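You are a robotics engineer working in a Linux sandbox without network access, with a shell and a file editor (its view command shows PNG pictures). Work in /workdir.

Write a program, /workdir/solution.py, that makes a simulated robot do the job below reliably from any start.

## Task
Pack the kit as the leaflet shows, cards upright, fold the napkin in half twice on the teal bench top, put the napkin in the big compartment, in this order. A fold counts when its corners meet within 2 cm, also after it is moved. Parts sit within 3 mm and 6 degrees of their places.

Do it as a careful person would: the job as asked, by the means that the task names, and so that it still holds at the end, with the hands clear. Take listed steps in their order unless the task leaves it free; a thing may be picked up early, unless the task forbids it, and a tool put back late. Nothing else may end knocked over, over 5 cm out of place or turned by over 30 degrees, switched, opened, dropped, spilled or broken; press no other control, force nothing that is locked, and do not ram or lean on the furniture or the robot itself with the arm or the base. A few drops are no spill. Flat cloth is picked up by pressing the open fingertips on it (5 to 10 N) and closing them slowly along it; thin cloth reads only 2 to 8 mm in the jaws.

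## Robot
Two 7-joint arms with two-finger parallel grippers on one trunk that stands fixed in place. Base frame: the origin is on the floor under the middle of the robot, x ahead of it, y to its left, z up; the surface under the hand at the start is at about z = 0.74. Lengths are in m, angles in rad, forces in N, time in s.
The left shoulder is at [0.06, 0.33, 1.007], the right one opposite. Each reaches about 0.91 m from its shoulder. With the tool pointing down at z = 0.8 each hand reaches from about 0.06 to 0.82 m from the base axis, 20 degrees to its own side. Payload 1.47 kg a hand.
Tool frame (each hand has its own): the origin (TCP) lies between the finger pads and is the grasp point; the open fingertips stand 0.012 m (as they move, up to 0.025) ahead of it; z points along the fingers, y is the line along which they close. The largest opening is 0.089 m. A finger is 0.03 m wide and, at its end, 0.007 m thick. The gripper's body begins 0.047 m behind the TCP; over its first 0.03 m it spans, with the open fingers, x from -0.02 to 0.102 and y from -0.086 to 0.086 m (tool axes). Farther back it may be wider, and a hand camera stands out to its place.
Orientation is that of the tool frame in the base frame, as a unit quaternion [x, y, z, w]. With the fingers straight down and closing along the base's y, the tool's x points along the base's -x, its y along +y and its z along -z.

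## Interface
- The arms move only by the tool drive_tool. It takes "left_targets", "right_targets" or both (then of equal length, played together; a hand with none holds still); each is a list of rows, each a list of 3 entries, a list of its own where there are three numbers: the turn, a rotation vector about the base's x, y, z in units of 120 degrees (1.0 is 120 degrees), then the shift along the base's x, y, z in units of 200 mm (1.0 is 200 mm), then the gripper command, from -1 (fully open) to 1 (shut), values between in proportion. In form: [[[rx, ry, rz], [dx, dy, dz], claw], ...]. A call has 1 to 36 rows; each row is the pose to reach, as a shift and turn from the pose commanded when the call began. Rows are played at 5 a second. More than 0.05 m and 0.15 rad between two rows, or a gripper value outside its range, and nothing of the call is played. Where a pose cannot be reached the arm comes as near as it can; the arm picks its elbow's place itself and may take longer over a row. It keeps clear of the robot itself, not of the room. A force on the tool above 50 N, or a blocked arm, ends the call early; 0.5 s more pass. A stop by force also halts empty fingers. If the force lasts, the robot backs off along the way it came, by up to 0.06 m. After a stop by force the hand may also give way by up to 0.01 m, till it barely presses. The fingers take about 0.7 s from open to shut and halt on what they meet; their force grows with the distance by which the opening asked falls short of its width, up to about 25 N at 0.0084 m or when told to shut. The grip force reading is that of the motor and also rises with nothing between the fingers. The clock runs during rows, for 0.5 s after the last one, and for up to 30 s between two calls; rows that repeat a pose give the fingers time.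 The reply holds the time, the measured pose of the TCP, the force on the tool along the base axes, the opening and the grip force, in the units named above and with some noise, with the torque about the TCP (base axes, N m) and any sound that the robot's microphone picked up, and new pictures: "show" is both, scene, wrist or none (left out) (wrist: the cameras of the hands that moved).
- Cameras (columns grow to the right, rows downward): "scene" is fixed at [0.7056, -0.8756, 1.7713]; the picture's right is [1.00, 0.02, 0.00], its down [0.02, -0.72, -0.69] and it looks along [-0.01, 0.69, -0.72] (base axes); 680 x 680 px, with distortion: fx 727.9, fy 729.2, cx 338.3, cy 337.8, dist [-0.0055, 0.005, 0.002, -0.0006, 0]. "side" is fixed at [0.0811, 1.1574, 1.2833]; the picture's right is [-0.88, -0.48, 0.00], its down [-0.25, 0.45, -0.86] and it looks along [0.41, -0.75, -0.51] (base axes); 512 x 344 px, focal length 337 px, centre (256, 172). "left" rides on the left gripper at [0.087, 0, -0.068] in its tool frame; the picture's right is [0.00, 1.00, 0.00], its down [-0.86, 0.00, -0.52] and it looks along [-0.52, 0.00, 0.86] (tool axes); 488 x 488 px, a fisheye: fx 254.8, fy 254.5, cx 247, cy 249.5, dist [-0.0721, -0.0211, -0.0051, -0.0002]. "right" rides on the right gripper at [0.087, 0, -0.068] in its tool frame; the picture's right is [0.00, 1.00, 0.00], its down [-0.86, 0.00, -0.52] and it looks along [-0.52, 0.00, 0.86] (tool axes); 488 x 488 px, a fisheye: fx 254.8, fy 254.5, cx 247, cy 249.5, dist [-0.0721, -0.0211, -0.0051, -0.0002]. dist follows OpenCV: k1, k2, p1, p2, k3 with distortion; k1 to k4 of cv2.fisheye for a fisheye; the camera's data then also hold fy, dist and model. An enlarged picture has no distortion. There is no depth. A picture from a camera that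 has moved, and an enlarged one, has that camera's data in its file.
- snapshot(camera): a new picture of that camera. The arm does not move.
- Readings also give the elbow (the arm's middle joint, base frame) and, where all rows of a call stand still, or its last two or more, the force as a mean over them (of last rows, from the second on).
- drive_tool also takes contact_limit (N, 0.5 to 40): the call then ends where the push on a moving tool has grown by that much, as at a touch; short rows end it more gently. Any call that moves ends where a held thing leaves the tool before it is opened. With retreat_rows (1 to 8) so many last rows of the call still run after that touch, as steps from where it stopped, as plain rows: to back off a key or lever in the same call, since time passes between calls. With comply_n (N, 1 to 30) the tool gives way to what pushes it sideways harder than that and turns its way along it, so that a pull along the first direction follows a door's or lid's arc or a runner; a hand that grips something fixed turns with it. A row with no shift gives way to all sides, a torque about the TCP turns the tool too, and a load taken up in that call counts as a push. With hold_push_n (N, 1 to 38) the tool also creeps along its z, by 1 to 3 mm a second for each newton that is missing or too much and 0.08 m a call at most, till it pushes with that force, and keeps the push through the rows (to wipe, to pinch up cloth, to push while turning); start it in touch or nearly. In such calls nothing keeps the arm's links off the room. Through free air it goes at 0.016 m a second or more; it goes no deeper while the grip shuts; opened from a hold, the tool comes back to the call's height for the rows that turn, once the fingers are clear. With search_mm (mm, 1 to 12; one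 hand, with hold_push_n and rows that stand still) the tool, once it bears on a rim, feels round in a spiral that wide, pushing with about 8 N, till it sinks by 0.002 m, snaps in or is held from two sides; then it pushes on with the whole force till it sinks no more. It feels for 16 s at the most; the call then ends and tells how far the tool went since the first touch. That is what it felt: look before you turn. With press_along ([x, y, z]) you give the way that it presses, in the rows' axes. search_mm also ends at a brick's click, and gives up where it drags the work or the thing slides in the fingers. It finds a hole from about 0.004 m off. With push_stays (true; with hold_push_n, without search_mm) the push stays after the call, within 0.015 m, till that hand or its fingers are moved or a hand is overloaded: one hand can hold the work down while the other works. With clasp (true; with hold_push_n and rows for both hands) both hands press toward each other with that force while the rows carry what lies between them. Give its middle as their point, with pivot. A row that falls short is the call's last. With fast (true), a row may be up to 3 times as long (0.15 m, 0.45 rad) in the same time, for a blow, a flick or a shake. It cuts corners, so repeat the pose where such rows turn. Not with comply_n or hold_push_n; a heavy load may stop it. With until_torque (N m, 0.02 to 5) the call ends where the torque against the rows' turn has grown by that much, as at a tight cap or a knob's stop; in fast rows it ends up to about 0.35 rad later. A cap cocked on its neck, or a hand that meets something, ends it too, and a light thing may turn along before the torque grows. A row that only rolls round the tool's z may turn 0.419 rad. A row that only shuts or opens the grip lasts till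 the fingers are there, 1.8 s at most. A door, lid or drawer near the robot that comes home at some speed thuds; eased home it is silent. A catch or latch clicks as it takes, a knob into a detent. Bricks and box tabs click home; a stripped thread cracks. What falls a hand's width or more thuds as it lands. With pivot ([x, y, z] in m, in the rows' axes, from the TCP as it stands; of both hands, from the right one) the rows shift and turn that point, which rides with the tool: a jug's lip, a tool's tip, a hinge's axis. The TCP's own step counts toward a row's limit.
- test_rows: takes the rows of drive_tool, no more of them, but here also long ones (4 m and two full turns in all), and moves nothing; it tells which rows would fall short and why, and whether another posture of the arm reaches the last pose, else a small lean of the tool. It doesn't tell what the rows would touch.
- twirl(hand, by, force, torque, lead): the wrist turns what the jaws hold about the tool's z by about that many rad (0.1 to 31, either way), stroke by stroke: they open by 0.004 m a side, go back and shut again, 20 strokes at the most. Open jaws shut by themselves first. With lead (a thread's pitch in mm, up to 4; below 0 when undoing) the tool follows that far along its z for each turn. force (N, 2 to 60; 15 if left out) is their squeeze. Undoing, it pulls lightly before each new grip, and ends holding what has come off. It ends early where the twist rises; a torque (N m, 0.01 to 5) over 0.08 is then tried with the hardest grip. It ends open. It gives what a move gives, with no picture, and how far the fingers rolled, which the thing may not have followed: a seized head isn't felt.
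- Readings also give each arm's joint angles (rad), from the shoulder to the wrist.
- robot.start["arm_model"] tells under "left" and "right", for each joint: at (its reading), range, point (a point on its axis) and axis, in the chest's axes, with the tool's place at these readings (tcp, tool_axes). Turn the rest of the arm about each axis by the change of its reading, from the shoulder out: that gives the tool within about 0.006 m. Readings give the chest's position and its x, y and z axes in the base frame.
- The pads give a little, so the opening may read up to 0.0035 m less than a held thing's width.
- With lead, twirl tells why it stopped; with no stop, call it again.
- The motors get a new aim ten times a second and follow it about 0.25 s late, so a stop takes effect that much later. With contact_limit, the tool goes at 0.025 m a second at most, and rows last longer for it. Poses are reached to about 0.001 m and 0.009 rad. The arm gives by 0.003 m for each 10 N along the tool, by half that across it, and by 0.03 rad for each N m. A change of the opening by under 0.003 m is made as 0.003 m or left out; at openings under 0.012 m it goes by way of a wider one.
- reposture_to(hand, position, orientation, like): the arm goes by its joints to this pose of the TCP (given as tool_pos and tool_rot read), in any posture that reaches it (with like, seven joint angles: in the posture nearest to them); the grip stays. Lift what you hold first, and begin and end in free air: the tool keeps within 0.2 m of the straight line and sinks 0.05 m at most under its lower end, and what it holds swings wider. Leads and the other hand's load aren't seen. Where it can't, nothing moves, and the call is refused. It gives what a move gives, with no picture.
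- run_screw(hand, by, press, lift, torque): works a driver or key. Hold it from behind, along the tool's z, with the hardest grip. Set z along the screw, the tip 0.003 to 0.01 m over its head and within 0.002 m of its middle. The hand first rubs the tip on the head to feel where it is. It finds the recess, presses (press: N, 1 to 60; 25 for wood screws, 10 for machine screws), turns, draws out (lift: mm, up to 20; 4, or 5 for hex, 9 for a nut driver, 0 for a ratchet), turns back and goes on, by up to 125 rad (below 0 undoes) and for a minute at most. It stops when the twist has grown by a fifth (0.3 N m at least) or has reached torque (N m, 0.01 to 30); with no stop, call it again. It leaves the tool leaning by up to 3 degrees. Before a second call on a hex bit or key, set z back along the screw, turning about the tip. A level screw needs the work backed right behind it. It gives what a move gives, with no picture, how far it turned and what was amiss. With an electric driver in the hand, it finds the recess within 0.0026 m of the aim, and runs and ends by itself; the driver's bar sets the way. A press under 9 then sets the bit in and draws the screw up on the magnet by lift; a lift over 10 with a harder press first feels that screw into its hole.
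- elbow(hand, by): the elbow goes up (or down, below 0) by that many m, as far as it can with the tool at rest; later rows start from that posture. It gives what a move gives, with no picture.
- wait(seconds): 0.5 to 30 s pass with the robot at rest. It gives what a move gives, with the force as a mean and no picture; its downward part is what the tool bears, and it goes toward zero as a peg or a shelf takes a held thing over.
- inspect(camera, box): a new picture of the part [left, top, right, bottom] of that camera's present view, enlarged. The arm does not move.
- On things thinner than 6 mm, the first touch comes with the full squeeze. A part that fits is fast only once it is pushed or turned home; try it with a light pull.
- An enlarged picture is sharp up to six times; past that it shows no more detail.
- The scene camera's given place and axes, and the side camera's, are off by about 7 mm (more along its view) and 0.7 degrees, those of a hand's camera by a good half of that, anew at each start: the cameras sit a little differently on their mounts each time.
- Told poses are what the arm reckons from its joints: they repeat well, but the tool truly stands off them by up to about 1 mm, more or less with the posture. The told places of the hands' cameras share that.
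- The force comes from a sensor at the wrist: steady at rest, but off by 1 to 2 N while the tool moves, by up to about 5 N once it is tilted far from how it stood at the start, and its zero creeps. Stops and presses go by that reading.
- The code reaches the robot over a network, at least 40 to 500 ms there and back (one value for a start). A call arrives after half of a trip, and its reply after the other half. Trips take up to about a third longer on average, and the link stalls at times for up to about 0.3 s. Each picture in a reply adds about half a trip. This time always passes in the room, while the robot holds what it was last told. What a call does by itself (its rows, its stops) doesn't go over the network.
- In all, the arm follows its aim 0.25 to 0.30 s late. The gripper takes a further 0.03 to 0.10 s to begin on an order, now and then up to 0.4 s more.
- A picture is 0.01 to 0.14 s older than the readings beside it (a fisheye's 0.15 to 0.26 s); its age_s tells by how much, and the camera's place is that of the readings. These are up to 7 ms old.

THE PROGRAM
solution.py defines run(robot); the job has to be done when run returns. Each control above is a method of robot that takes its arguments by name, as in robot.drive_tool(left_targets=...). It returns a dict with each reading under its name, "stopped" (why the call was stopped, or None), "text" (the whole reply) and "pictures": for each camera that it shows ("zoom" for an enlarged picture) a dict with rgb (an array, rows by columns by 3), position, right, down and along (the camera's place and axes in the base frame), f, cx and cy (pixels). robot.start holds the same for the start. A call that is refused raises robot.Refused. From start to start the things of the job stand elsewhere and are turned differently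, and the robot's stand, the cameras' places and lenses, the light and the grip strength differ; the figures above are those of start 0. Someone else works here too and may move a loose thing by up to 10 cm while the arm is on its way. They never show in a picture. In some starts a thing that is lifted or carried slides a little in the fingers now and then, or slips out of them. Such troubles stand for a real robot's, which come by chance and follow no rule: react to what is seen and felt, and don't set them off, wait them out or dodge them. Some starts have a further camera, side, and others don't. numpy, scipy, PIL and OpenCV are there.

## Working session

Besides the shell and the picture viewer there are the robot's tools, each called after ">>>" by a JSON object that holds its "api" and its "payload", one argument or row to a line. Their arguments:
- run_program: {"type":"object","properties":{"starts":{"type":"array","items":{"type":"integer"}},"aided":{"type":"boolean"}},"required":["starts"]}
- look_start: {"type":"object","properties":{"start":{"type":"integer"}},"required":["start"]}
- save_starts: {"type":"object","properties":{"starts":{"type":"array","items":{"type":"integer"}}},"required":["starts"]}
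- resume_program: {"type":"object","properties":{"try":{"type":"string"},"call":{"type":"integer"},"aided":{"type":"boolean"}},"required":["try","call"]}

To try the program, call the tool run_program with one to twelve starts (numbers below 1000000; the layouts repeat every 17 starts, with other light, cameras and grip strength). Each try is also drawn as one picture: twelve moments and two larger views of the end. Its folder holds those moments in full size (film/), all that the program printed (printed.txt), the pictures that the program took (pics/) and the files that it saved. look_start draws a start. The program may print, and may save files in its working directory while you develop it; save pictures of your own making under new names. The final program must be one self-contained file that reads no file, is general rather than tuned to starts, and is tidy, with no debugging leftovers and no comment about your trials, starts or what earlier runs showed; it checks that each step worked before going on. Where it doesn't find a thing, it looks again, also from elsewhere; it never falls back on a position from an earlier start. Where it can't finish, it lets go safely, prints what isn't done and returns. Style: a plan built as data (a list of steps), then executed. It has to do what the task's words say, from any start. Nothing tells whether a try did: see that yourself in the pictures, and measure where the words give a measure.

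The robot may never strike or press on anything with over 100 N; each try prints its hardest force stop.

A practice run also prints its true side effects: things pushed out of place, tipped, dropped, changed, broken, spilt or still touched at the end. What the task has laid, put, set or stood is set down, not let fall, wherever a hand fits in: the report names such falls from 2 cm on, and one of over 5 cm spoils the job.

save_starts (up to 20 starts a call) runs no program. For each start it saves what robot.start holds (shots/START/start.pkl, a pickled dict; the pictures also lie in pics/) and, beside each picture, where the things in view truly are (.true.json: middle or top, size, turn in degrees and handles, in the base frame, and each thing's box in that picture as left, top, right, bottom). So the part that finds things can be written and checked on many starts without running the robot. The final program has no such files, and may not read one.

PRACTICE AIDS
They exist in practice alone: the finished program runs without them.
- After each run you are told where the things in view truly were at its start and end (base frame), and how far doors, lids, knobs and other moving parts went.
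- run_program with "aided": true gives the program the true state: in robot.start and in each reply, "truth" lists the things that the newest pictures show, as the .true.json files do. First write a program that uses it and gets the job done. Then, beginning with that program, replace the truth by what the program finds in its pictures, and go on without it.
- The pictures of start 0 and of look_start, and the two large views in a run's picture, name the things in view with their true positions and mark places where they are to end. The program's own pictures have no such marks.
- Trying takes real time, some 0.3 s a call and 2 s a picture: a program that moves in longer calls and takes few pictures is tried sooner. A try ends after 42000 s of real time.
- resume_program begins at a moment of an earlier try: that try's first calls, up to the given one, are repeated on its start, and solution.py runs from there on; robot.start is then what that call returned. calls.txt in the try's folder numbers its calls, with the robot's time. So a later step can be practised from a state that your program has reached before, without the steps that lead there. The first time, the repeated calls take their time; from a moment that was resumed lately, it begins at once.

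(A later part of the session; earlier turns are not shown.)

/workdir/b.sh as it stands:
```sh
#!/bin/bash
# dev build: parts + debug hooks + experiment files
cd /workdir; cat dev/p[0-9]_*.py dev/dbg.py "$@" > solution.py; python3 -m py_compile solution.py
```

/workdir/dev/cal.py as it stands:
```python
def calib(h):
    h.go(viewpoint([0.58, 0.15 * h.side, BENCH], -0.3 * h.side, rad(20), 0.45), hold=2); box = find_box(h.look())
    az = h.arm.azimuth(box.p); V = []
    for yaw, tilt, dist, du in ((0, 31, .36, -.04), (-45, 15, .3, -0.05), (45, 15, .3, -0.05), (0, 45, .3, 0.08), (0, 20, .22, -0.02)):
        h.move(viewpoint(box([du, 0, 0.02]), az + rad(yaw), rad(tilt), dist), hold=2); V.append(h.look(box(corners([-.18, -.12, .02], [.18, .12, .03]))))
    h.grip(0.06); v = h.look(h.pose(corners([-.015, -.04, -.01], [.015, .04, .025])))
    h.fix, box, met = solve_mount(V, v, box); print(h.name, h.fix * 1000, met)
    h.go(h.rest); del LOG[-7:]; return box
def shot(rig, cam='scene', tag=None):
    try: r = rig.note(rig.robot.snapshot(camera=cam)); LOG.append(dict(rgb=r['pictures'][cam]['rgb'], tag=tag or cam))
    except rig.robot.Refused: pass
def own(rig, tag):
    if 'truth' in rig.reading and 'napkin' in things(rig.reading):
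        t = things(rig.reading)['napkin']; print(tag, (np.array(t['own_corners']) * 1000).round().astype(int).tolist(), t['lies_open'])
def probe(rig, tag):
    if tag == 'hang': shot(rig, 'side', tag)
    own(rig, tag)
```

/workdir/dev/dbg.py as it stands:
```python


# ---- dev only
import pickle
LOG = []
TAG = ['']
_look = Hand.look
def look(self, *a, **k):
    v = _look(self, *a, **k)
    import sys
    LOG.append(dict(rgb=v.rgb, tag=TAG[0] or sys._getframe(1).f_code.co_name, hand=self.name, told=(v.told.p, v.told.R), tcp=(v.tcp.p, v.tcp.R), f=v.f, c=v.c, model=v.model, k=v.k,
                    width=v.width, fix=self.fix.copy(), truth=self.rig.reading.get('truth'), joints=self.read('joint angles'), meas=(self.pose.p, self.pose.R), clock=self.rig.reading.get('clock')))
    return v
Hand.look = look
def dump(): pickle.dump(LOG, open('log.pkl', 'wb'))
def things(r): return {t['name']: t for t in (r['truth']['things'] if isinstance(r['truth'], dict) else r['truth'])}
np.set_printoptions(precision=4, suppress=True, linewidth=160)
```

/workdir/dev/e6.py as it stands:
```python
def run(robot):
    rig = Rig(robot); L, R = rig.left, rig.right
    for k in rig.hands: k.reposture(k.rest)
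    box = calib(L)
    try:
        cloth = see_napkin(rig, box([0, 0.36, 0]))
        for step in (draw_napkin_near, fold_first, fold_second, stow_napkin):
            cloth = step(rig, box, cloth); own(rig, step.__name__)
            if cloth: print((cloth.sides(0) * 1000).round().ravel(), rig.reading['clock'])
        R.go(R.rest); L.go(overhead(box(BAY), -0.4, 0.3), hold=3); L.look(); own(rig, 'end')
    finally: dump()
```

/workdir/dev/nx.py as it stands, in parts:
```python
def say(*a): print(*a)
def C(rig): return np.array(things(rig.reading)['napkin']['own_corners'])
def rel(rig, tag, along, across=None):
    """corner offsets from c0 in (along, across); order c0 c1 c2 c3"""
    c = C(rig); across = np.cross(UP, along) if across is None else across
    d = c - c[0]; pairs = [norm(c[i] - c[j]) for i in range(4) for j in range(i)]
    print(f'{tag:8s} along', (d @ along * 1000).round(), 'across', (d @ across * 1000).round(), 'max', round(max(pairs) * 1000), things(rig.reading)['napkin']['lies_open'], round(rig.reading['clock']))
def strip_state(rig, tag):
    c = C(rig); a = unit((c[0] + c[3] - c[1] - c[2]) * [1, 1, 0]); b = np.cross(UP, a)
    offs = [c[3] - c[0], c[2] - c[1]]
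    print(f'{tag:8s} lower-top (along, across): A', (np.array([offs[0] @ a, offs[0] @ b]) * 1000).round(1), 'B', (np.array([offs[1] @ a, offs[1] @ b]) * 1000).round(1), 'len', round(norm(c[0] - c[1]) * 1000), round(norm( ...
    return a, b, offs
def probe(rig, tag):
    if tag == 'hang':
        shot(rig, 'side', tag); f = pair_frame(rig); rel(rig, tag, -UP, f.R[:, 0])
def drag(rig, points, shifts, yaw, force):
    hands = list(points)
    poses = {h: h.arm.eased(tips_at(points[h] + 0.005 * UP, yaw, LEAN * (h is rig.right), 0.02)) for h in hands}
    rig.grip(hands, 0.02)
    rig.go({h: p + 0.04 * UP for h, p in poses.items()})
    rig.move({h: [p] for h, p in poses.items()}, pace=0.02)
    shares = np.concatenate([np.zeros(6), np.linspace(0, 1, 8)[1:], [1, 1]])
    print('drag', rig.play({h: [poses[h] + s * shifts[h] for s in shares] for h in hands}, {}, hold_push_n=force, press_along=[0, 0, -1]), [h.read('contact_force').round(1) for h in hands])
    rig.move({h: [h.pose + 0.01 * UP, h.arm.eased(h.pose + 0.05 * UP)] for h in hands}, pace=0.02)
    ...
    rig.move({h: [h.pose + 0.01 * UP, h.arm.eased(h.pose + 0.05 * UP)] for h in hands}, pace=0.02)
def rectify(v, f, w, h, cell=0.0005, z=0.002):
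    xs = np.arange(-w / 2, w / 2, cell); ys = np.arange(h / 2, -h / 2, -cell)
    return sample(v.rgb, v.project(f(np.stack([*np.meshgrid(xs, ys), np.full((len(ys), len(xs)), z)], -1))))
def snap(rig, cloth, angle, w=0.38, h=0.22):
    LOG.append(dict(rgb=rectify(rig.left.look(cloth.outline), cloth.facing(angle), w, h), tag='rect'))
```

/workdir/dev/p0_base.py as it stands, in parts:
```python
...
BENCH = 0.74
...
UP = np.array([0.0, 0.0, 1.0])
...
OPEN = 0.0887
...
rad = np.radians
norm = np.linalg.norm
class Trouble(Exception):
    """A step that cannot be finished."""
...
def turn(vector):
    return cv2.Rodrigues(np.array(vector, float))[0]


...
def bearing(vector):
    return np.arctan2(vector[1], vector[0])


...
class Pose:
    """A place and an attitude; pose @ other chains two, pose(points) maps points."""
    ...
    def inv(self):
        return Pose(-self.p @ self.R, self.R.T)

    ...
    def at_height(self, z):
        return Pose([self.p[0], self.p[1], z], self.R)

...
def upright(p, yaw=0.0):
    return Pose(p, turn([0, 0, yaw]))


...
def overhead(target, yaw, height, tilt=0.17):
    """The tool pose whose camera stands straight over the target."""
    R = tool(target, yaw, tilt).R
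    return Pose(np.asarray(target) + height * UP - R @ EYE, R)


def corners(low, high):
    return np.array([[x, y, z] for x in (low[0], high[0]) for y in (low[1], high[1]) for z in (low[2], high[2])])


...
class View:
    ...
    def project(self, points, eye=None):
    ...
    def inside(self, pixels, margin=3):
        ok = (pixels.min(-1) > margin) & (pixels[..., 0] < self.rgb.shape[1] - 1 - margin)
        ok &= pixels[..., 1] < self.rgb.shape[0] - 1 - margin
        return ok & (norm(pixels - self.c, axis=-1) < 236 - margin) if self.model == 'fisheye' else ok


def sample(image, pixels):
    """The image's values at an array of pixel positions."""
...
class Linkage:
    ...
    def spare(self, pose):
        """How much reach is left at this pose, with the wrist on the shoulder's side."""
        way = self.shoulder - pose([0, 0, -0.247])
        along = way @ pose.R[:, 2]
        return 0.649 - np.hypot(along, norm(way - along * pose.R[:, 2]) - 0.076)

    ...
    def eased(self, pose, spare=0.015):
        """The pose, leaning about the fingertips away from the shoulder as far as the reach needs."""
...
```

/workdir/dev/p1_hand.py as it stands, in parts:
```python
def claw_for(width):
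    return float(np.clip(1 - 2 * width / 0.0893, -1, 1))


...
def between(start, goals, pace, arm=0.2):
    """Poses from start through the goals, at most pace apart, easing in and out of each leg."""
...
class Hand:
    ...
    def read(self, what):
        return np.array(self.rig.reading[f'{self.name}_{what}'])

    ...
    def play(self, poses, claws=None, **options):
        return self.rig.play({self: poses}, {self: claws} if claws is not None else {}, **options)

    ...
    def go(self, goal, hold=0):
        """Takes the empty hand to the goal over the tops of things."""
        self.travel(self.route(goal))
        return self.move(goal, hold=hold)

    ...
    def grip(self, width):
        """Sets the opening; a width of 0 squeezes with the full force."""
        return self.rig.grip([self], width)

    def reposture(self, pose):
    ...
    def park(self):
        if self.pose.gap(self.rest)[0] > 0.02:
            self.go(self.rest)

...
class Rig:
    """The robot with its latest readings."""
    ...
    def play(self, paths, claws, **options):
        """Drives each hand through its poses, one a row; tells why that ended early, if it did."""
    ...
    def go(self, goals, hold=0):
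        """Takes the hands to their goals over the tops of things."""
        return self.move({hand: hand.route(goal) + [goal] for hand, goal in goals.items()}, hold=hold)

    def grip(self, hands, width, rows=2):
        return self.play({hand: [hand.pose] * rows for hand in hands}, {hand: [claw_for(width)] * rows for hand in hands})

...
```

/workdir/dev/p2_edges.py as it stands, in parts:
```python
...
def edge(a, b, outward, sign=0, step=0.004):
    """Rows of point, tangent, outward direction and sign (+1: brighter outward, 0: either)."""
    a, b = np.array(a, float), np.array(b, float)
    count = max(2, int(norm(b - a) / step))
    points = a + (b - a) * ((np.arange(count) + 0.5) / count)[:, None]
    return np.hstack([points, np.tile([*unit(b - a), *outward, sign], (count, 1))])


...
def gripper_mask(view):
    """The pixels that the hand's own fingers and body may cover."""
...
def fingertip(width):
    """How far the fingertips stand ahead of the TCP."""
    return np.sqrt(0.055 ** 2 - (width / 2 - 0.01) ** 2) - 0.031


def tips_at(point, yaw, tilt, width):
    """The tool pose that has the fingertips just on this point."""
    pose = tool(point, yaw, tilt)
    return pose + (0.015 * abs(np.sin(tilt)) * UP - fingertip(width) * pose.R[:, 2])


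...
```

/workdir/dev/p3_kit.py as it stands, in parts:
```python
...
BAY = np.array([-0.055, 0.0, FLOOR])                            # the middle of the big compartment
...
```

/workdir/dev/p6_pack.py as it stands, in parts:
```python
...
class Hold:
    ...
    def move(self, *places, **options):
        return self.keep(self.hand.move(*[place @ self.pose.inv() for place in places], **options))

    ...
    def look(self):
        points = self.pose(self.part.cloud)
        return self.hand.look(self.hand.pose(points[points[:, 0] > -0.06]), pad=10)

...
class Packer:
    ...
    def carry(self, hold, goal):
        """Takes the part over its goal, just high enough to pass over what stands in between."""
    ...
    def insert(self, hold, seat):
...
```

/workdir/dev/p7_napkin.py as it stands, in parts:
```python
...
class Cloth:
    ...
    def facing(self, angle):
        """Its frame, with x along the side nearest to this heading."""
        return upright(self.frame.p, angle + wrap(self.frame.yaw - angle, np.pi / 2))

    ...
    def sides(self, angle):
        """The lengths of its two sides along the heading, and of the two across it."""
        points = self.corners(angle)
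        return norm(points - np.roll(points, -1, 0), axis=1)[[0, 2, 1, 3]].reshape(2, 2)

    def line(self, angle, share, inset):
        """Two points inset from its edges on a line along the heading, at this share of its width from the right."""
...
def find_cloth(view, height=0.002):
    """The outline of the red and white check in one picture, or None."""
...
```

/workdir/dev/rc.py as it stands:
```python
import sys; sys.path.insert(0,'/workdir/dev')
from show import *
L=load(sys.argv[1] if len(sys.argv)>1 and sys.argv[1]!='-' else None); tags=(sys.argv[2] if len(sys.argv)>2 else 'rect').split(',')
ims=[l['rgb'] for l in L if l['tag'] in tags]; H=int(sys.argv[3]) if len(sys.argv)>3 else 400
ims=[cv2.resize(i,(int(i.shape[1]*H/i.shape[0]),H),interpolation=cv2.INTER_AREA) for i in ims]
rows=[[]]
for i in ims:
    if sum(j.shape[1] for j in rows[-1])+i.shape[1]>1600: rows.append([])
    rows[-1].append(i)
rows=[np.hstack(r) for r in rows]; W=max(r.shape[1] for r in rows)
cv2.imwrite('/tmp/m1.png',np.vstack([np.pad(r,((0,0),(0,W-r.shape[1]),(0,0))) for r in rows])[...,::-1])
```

View /tmp/m1.png

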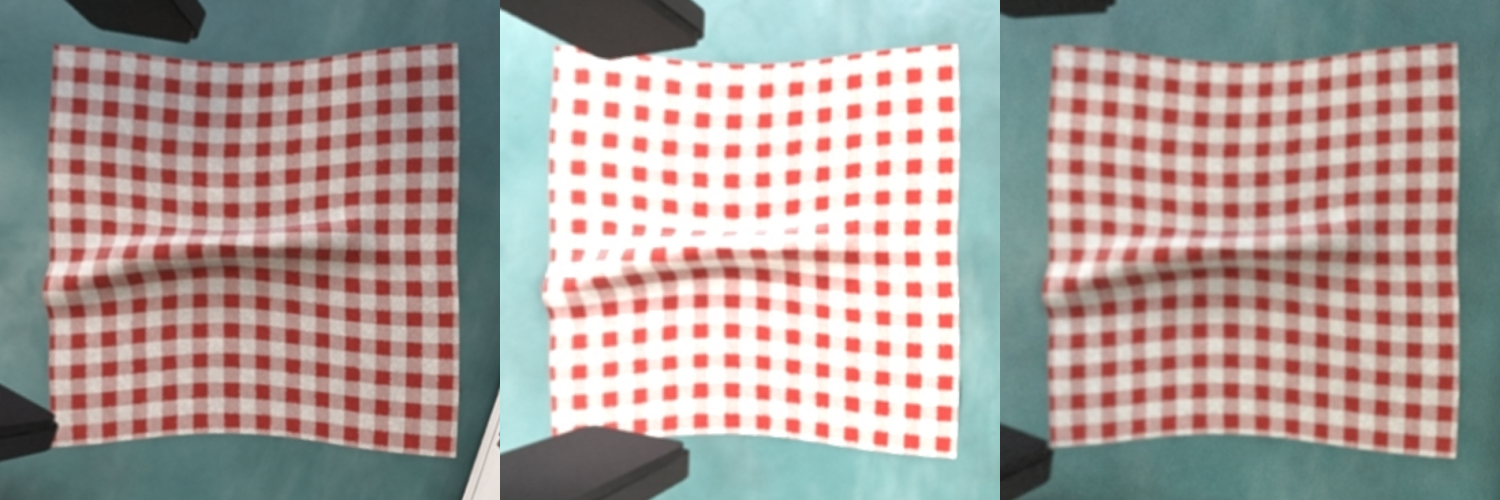

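```bash
cd /workdir && cp dev/p8_fold.py dev/old_fold.py && cat > dev/p8_fold.py <<'E'


INSET = 0.02        # from a cloth's edge to the middle of the fingertips
LEAN = rad(4)       # hands that work back to back lean this much toward each other


def see_napkin(rig, near, height=0.4):
    """Looks down on the napkin, first over the given point and then round it."""
    hand = rig.left
    rig.right.park()
    hand.grip(OPEN)
    spots = [near + np.array(shift) for shift in ([0, 0, 0], [0, 0.15, 0], [-0.15, -0.15, 0], [0.1, 0, 0])]
    for _ in range(7):
        spot = np.clip(spots.pop(0), [0.36, -0.3, BENCH], [0.68, 0.65, BENCH])
        hand.go(overhead(spot, 0, height), hold=3)
        view = hand.look()
        cloth = find_cloth(view)
        if cloth:
            pixels = view.project(cloth.outline)
            if view.inside(pixels, 12).all() and not sample(cv2.dilate(gripper_mask(view), np.ones((9, 9))), pixels).any():
                return cloth
            spots.insert(0, cloth.frame.p)
            height = min(0.48, height + 0.03)
        if not spots:
            break
    raise Trouble('the napkin is not to be seen whole')


def touch_down(rig, spots, opening, layers):
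    """Brings each hand's open fingertips just over its spot (point, yaw, tilt) on the cloth."""
    poses = {hand: tips_at(point + (0.003 + 0.0015 * layers) * UP, yaw, tilt, opening) for hand, (point, yaw, tilt) in spots.items()}
    middle = np.mean([pose.p for pose in poses.values()], 0)
    for hand, pose in poses.items():
        hand.grip(opening)
        apart = (pose.p - middle) * max(0, 0.14 / (norm(pose.p - middle) + 1e-9) - 1)
        hand.go(hand.arm.eased(pose + (0.07 * UP + apart)))
    rig.move({hand: [pose + 0.02 * UP, pose] for hand, pose in poses.items()}, pace=0.025)


def pinch(rig, spots, opening, layers):
    """Presses the open fingertips on the cloth and closes them slowly; tells if they caught it."""
    touch_down(rig, spots, opening, layers)
    widths = np.concatenate([np.full(7, opening), np.linspace(opening, 0, 2 + int(opening / 0.006))[1:], np.zeros(4)])
    stopped = rig.play({hand: [hand.pose] * len(widths) for hand in spots}, {hand: [claw_for(w) for w in widths] for hand in spots},
                       hold_push_n=7.5 if layers == 1 else 10, press_along=[0, 0, -1])
    rig.move({hand: [hand.arm.eased(hand.pose + 0.03 * UP)] for hand in spots}, pace=0.02, hold=1)
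    say('pinch', stopped, [(h.name, h.width, float(h.read('finger_force'))) for h in spots])
    return all(hand.width > 0.001 for hand in spots)


def let_go(rig, hands, way, wipe=0.025, opening=0.04):
    """Opens the fingers ahead, wipes the pleat over with the finger behind it, and lifts the hands."""
    steps = [(share * opening, 0.0) for share in (0.3, 0.6, 1, 1)] + [(opening, share) for share in (0.3, 0.6, 1)]
    paths = {hand: [hand.pose + (width / 2 * (way + abs(hand.pose.R[2, 1]) * UP) + share * (wipe * way + 0.008 * UP))
                    for width, share in steps] for hand in hands}
    rig.play(paths, {hand: [claw_for(width) for width, _ in steps] for hand in hands})
    rig.move({hand: [hand.arm.eased(hand.pose + 0.1 * UP)] for hand in hands})


def pair_frame(rig):
    """A frame between the fingertips of both hands, with x from the right to the left one."""
    right, left = (hand.pose([0, 0, fingertip(0)]) for hand in (rig.right, rig.left))
    return upright((right + left) / 2, bearing(left - right))


def pull_taut(rig):
    """Draws the hands apart till the cloth between them pulls."""
    way = pair_frame(rig).R[:, 0]
    for step in [0.012] + [0.002] * 9:
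        rig.move({hand: [hand.arm.eased(hand.pose + step * hand.side * way)] for hand in rig.hands}, hold=2)
        pull = -(rig.left.read('contact_force') - rig.right.read('contact_force')) @ way / 2
        if pull > 1.5:
            break
    say('taut', round(norm(rig.left.pose.p - rig.right.pose.p), 4), round(pull, 2))


def hang_and_lay(rig, hands, frame, length, end, way, rolls, lift=0.02, run=0.04):
    """Lifts the pinched cloth till it hangs, and draws it out flat along the way till the frame is at the end.

    The hands lean along the way by the rolls: by the first while the cloth hangs, by the second at the end.
    """
    def rolled(frame, angle):
        return Pose(frame.p, turn(angle * np.cross(UP, way)) @ frame.R)

    grips = {hand: frame.inv() @ hand.pose for hand in hands}
    top = end.p[2] + length + lift
    touch = rolled(end, rolls[0]) + ((length - 0.016) * (UP - way) - run * way)
    begin = touch + (0.02 * UP - 0.02 * way)
    end = rolled(end, rolls[1]) + 0.007 * np.sin(rolls[1]) * UP
    stopped = rig.carry(grips, between(frame, [frame.at_height(top), begin.at_height(top)], 0.03) + [begin.at_height(top)] * 2)
    probe(rig, 'hang', hands, way)
    stopped = stopped or rig.carry(grips, between(begin.at_height(top), [begin, touch, end + (0.016 * UP - 0.02 * way), end], 0.02))
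    assert not stopped, stopped
    probe(rig, 'laid', hands, way)


def wall_line(box):
    """The y of the box's left side at its widest."""
    return box([[-0.18, 0.118, 0], [0.18, 0.118, 0]])[:, 1].max()


def first_spots(rig, cloth):
    right, left = cloth.line(np.pi / 2, 0.5, INSET)
    yaw = bearing(left - right) + SKEW
    return {rig.right: (right, yaw, LEAN), rig.left: (left, yaw, 0.0)}


def draw_napkin_near(rig, box, cloth):
    """Slides the napkin toward the robot under one hand's fingertips, till the right hand reaches the middle of its edge."""
    if rig.right.arm.spare(tips_at(*first_spots(rig, cloth)[rig.right], 0)) > 0.012:
        return cloth
    point, far = cloth.line(0, 0.5, 0.03)
    hand = rig.left
    touch_down(rig, {hand: (point, bearing(far - point), 0.0)}, 0.07, 1)
    end = tips_at([0.31, wall_line(box) + 0.18, 0], 0.0, 0.0, 0.07).at_height(hand.pose.p[2])
    path = between(hand.pose, [end], 0.02)
    say('drag', hand.play([hand.pose] * 6 + path, hold_push_n=3, press_along=[0, 0, -1]))
    hand.move(hand.pose + 0.04 * UP)
    return see_napkin(rig, hand.pose.p + [0.13, 0, 0])


def fold_first(rig, box, cloth):
    length = cloth.sides(np.pi / 2)[1].mean() / 2
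    assert pinch(rig, first_spots(rig, cloth), 0.036, 1)
    pull_taut(rig)
    strip = upright([0.43, min(wall_line(box) + 0.25, 0.335), BENCH + 0.005], rad(30))
    way = -strip.R[:, 1]
    hang_and_lay(rig, rig.hands, pair_frame(rig), length, strip + length / 2 * way, way, (rad(22), rad(10)))
    let_go(rig, rig.hands, way)
    return see_napkin(rig, strip.p, 0.34)


def fold_second(rig, box, cloth):
    length = cloth.sides(rad(120))[1].mean() / 2
    right, left = cloth.line(rad(120), 0.5, INSET2)
    yaw = bearing(left - right)
    assert pinch(rig, {rig.right: (right, yaw + np.pi, -LEAN), rig.left: (left, yaw, -LEAN)}, OPENING2, 2)
    crease = upright([0.52, wall_line(box) + 0.135, BENCH + 0.006], rad(120))
    way = crease.R[:, 1]
    hang_and_lay(rig, rig.hands, pair_frame(rig), length, crease, way, ROLLS2)
    let_go(rig, rig.hands, way)
    return see_napkin(rig, crease.p - 0.08 * way, 0.3)


def stow_napkin(rig, box, cloth):
    hand, way = rig.left, -box.R[:, 0]
    point, far = cloth.line(rad(30), 0.5, INSET3)
    length = norm(far - point) + INSET3
    assert pinch(rig, {hand: (point, bearing(far - point), 0.0)}, OPENING3, 4)
    frame = upright(hand.pose([0, 0, fingertip(0)]), hand.pose.yaw)
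    end = upright(box(BAY + [(INSET3 - length) / 2, 0, 0.008]), box.yaw)
    hang_and_lay(rig, [hand], frame, length + 0.005, end, way, ROLLS3, lift=0.08, run=0.0)
    let_go(rig, [hand], 0 * UP, 0, 0.06)
SKEW, INSET2, OPENING2, ROLLS2, INSET3, OPENING3, ROLLS3 = 0.0, 0.014, 0.054, (rad(42), rad(32)), 0.02, 0.044, (rad(15), rad(5))
E
python3 - <<'E'
s=open('/workdir/dev/nx.py').read()
a=s.index('def probe('); b=s.index('def drag('); c=s.index('def rectify(')
s=s[:a]+'''def probe(rig, tag, hands, way):
    if tag == 'hang': shot(rig, 'side', tag); shot(rig, 'scene', tag)
    c = C(rig); along = -UP if tag == 'hang' else -way; across = np.cross(UP, -way)
    if norm(c[0] - c[1]) > 0.2:
        print(f'{tag:8s} lower-top (along, across): A', (np.array([-(c[3] - c[0]) @ across, (c[3] - c[0]) @ along]) * 1000).round(), 'B', (np.array([-(c[2] - c[1]) @ across, (c[2] - c[1]) @ along]) * 1000).round())
    else: rel(rig, tag, along, across)
'''+s[c:]+'''
def napkin_steps(rig, box, cloth, steps):
    for step in steps:
        cloth = step(rig, box, cloth)
        if step is fold_first: strip_state(rig, 'fold 1'); snap(rig, cloth, rad(30))
        if step is fold_second: rel(rig, 'fold 2', cloth.facing(rad(30)).R[:, 0]); snap(rig, cloth, rad(30), 0.22, 0.22)
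        if step is stow_napkin:
            rig.left.grip(OPEN); rig.left.go(rig.left.arm.eased(overhead(box(BAY), -0.4, 0.3)), hold=3)
            LOG.append(dict(rgb=rectify(rig.left.look(box(BAY + corners([-.11, -.11, 0], [.11, .11, .03]))), box @ Pose(BAY), 0.24, 0.24), tag='rect')); rel(rig, 'stowed', box.R[:, 0])
        if cloth: print(step.__name__, (cloth.sides(rad(30)) * 1000).round().ravel(), round(rig.reading['clock']))
'''
open('/workdir/dev/nx.py','w').write(s)
open('/workdir/dev/e6.py','w').write('''def run(robot):
    rig = Rig(robot); L, R = rig.left, rig.right
    for k in rig.hands: k.reposture(k.rest)
    box = calib(L)
    try: napkin_steps(rig, box, see_napkin(rig, box([0, 0.36, 0])), (draw_napkin_near, fold_first, fold_second, stow_napkin))
    finally: dump()
''')
E
sed -i 's/print(h.name, h.fix \* 1000, met)/print("fix", (h.fix * 1000).round(3).tolist(), "box", box.p.round(4).tolist(), round(box.yaw, 4))/' dev/cal.py
./b.sh dev/cal.py dev/nx.py dev/e6.py
```

```text
(no output)
```

>>> {"api": "run_program", "payload": {
  "starts": [0,6],
  "aided": true
}}

```text
start 0: the program crashed; ended at 172 s after 103 calls; force stops 0; side effects: pk napkin is still touched; picture: runs/041_start0/film.png
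truly, at the start (base frame, m): gift box middle [0.646, 0.064, 0.758], turned -89.0 degrees; dill seed jar middle [0.852, -0.324, 0.773], turned 113.0 degrees; mustard seed jar middle [0.646, -0.213, 0.773], turned -30.0 degrees; chilli flake jar middle [0.744, -0.319, 0.773], turned -59.0 degrees; peppercorn jar middle [0.513, -0.295, 0.773], turned 111.0 degrees; garlic bulb middle [0.748, -0.182, 0.766], turned 120.0 degrees; salt pot middle [0.579, -0.267, 0.769], turned -10.0 degrees; vinegar bottle middle [0.74, -0.253, 0.793], turned 151.0 degrees; wooden tamper middle [0.379, -0.115, 0.785], turned -33.0 degrees; box divider middle [0.63, -0.123, 0.767], turned 0.0 degrees; gift card middle [0.8, -0.122, 0.773], turned 0.0 degrees; kit price ticket middle [0.899, -0.119, 0.769], turned -76.0 degrees; napkin middle [0.617, 0.405, 0.742], its own corners [[0.417, 0.49, 0.741], [0.532, 0.207, 0.741], [0.819, 0.317, 0.741], [0.699, 0.609, 0.741]], 93% lying open; teal bench top top [0.663, 0.19, 0.74], turned -90.0 degrees; big compartment top [0.59, 0.063, 0.746], turned -89.0 degrees; cup tread middle [0.538, -0.71, 0.746], turned -90.0 degrees
truly, at the end (base frame, m): gift box middle [0.646, 0.064, 0.758], turned -89.0 degrees; dill seed jar middle [0.852, -0.324, 0.773], turned 113.0 degrees; mustard seed jar middle [0.646, -0.213, 0.773], turned -30.0 degrees; chilli flake jar middle [0.744, -0.319, 0.773], turned -59.0 degrees; peppercorn jar middle [0.513, -0.295, 0.773], turned 111.0 degrees; garlic bulb middle [0.748, -0.182, 0.766], turned 120.0 degrees; salt pot middle [0.579, -0.267, 0.769], turned -10.0 degrees; vinegar bottle middle [0.74, -0.253, 0.793], turned 151.0 degrees; wooden tamper middle [0.379, -0.115, 0.785], turned -33.0 degrees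; box divider middle [0.63, -0.123, 0.767], turned 0.0 degrees; gift card middle [0.8, -0.122, 0.773], turned 0.0 degrees; kit price ticket middle [0.899, -0.119, 0.769], turned -76.0 degrees; napkin middle [0.663, 0.392, 0.86], its own corners [[0.621, 0.448, 0.786], [0.608, 0.469, 0.793], [0.681, 0.378, 0.749], [0.682, 0.389, 0.752]], 9% lying open; teal bench top top [0.663, 0.19, 0.74], turned -90.0 degrees; big compartment top [0.59, 0.063, 0.746], turned -89.0 degrees; pickling kit leaflet middle [0.979, 0.289, 0.873], turned -95.0 degrees
fix [-0.121, 0.828, -4.708, 3.537, -2.117, 0.71] box [0.6451, 0.0637, 0.74] 0.0157
drag None
draw_napkin_near [305. 302. 311. 309.] 68
pinch None [('right', 0.002, 25.2), ('left', 0.002, 24.0)]
taut 0.2802 2.05
hang     lower-top (along, across): A [-6.  4.] B [-9. -3.]
laid     lower-top (along, across): A [-6. -0.] B [-5. -1.]
fold 1   lower-top (along, across): A [-6.2  1.2] B [-5.  -0.6] len 318 317
fold_first [317. 321. 155. 147.] 130
pinch None [('right', 0.0027, 24.9), ('left', 0.0095, 24.8)]
hang     along [ 0. -7. 36. 32.] across [  0.  22. -87. -79.] max 117 0.09 172
Traceback (most recent call last):
  File "solution.py", line 1540, in run
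    try: napkin_steps(rig, box, see_napkin(rig, box([0, 0.36, 0])), (draw_napkin_near, fold_first, fold_second, stow_napkin))
         ~~~~~~~~~~~~^^^^^^^^^^^^^^^^^^^^^^^^^^^^^^^^^^^^^^^^^^^^^^^^^^^^^^^^^^^^^^^^^^^^^^^^^^^^^^^^^^^^^^^^^^^^^^^^^^^^^^^^
  File "solution.py", line 1529, in napkin_steps
    cloth = step(rig, box, cloth)
  File "solution.py", line 1454, in fold_second
    hang_and_lay(rig, rig.hands, pair_frame(rig), length, crease, way, ROLLS2)
    ~~~~~~~~~~~~^^^^^^^^^^^^^^^^^^^^^^^^^^^^^^^^^^^^^^^^^^^^^^^^^^^^^^^^^^^^^^
  File "solution.py", line 1407, in hang_and_lay
    assert not stopped, stopped
           ^^^^^^^^^^^
AssertionError: out of reach: row 21 (row 21: the arm is stretched; short by 0.018 m and 0.052 rad)

start 6: the program ran to its end; ended at 275 s after 141 calls; force stops 0; side effects: none; picture: runs/041_start6/film.png
truly, at the start (base frame, m): gift box middle [0.583, -0.058, 0.758], turned -88.0 degrees; dill seed jar middle [0.415, -0.346, 0.773], turned 85.0 degrees; mustard seed jar middle [0.558, -0.281, 0.773], turned 135.0 degrees; chilli flake jar middle [0.852, -0.201, 0.773], turned -104.0 degrees; peppercorn jar middle [0.643, -0.349, 0.773], turned 100.0 degrees; garlic bulb middle [0.716, -0.377, 0.766], turned 59.0 degrees; salt pot middle [0.292, -0.299, 0.769], turned -120.0 degrees; vinegar bottle middle [0.54, -0.346, 0.793], turned -172.0 degrees; wooden tamper middle [0.341, -0.135, 0.785], turned 136.0 degrees; box divider middle [0.584, -0.217, 0.767], turned 0.0 degrees; gift card middle [0.754, -0.216, 0.773], turned 0.0 degrees; kit price ticket middle [0.841, -0.297, 0.769], turned -97.0 degrees; napkin middle [0.631, 0.345, 0.742], its own corners [[0.456, 0.475, 0.741], [0.501, 0.172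, 0.741], [0.806, 0.211, 0.741], [0.759, 0.523, 0.741]], 92% lying open; teal bench top top [0.613, 0.09, 0.74], turned -90.0 degrees; big compartment top [0.527, -0.06, 0.746], turned -88.0 degrees; divider rack middle [0.639, -0.217, 0.748], turned 0.0 degrees
truly, at the end (base frame, m): gift box middle [0.583, -0.058, 0.758], turned -88.0 degrees; dill seed jar middle [0.415, -0.346, 0.773], turned 85.0 degrees; mustard seed jar middle [0.558, -0.281, 0.773], turned 135.0 degrees; chilli flake jar middle [0.852, -0.201, 0.773], turned -104.0 degrees; peppercorn jar middle [0.643, -0.349, 0.773], turned 100.0 degrees; garlic bulb middle [0.716, -0.377, 0.766], turned 59.0 degrees; salt pot middle [0.292, -0.299, 0.769], turned -120.0 degrees; vinegar bottle middle [0.54, -0.346, 0.793], turned -172.0 degrees; wooden tamper middle [0.341, -0.135, 0.785], turned 136.0 degrees; box divider middle [0.584, -0.217, 0.767], turned 0.0 degrees; gift card middle [0.754, -0.216, 0.773], turned 0.0 degrees; kit price ticket middle [0.841, -0.297, 0.769], turned -97.0 degrees; napkin middle [0.525, -0.07, 0.756], its own corners [[0.607, -0.033, 0.75], [0.611, -0.03, 0.749], [0.619, -0.045, 0.747], [0.608, -0.035, 0.749]], 20% lying open; teal bench top top [0.613, 0.09, 0.74], turned -90.0 degrees; big compartment top [0.527, -0.06, 0.746], turned -88.0 degrees; divider rack middle [0.639, -0.217, 0.748], turned 0.0 degrees
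fix [1.403, -2.353, -3.31, 1.895, -3.08, 6.692] box [0.5824, -0.0573, 0.74] 0.0374
drag None
draw_napkin_near [305. 302. 310. 311.] 83
pinch None [('right', 0.0021, 24.7), ('left', 0.0021, 27.8)]
taut 0.2817 1.5
hang     lower-top (along, across): A [-5.  4.] B [-6.  1.]
laid     lower-top (along, across): A [-5. -1.] B [-6. -6.]
fold 1   lower-top (along, across): A [-5.5 -1.4] B [-5.8 -5.9] len 318 318
fold_first [320. 317. 155. 156.] 154
pinch None [('right', 0.0028, 28.0), ('left', 0.0028, 27.8)]
hang     along [ 0.  8. 19.  2.] across [  0.  -4. -15.  -5.] max 28 0.07 194
laid     along [ 0. -6.  8. -1.] across [  0.  -6. -15.  -3.] max 17 0.25 200
 UNWIND left False [-35. -57.  52. 150.  34.  46. 112.] [-35. -57.  52. 150.  34.  46. 112.]
fold 2   along [ 0. -5.  7.  1.] across [  0.  -5. -15.  -3.] max 17 0.26 229
fold_second [153. 156. 160. 161.] 229
pinch None [('left', 0.0032, 28.1)]
hang     along [ 0. 46. 33. 11.] across [ 0.  5. -2. -2.] max 57 0.1 257
laid     along [ 0.  5. 12.  1.] across [  0.   4. -11.  -2.] max 17 0.18 263
stowed   along [ 0.  4. 12.  1.] across [  0.   3. -12.  -2.] max 17 0.2 275
```

```bash
cd /workdir && python3 dev/rc.py /workdir/runs/041_start0 rect,hang 330; cp /tmp/m1.png /tmp/m2.png; python3 dev/rc.py /workdir/runs/041_start6 rect 330
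```

```text
(no output)
```

View /tmp/m2.png

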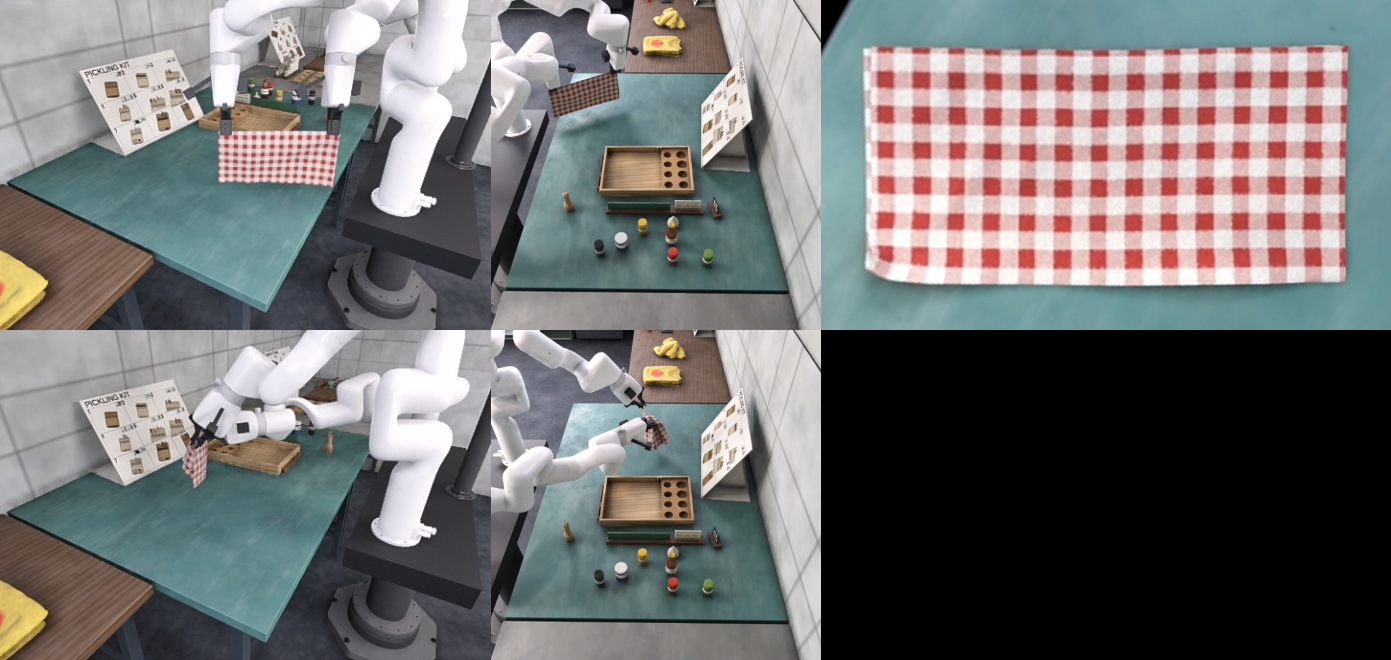

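```bash
cd /workdir; python3 dev/rc.py /workdir/runs/041_start6 rect,hang 330
```

```text
(no output)
```

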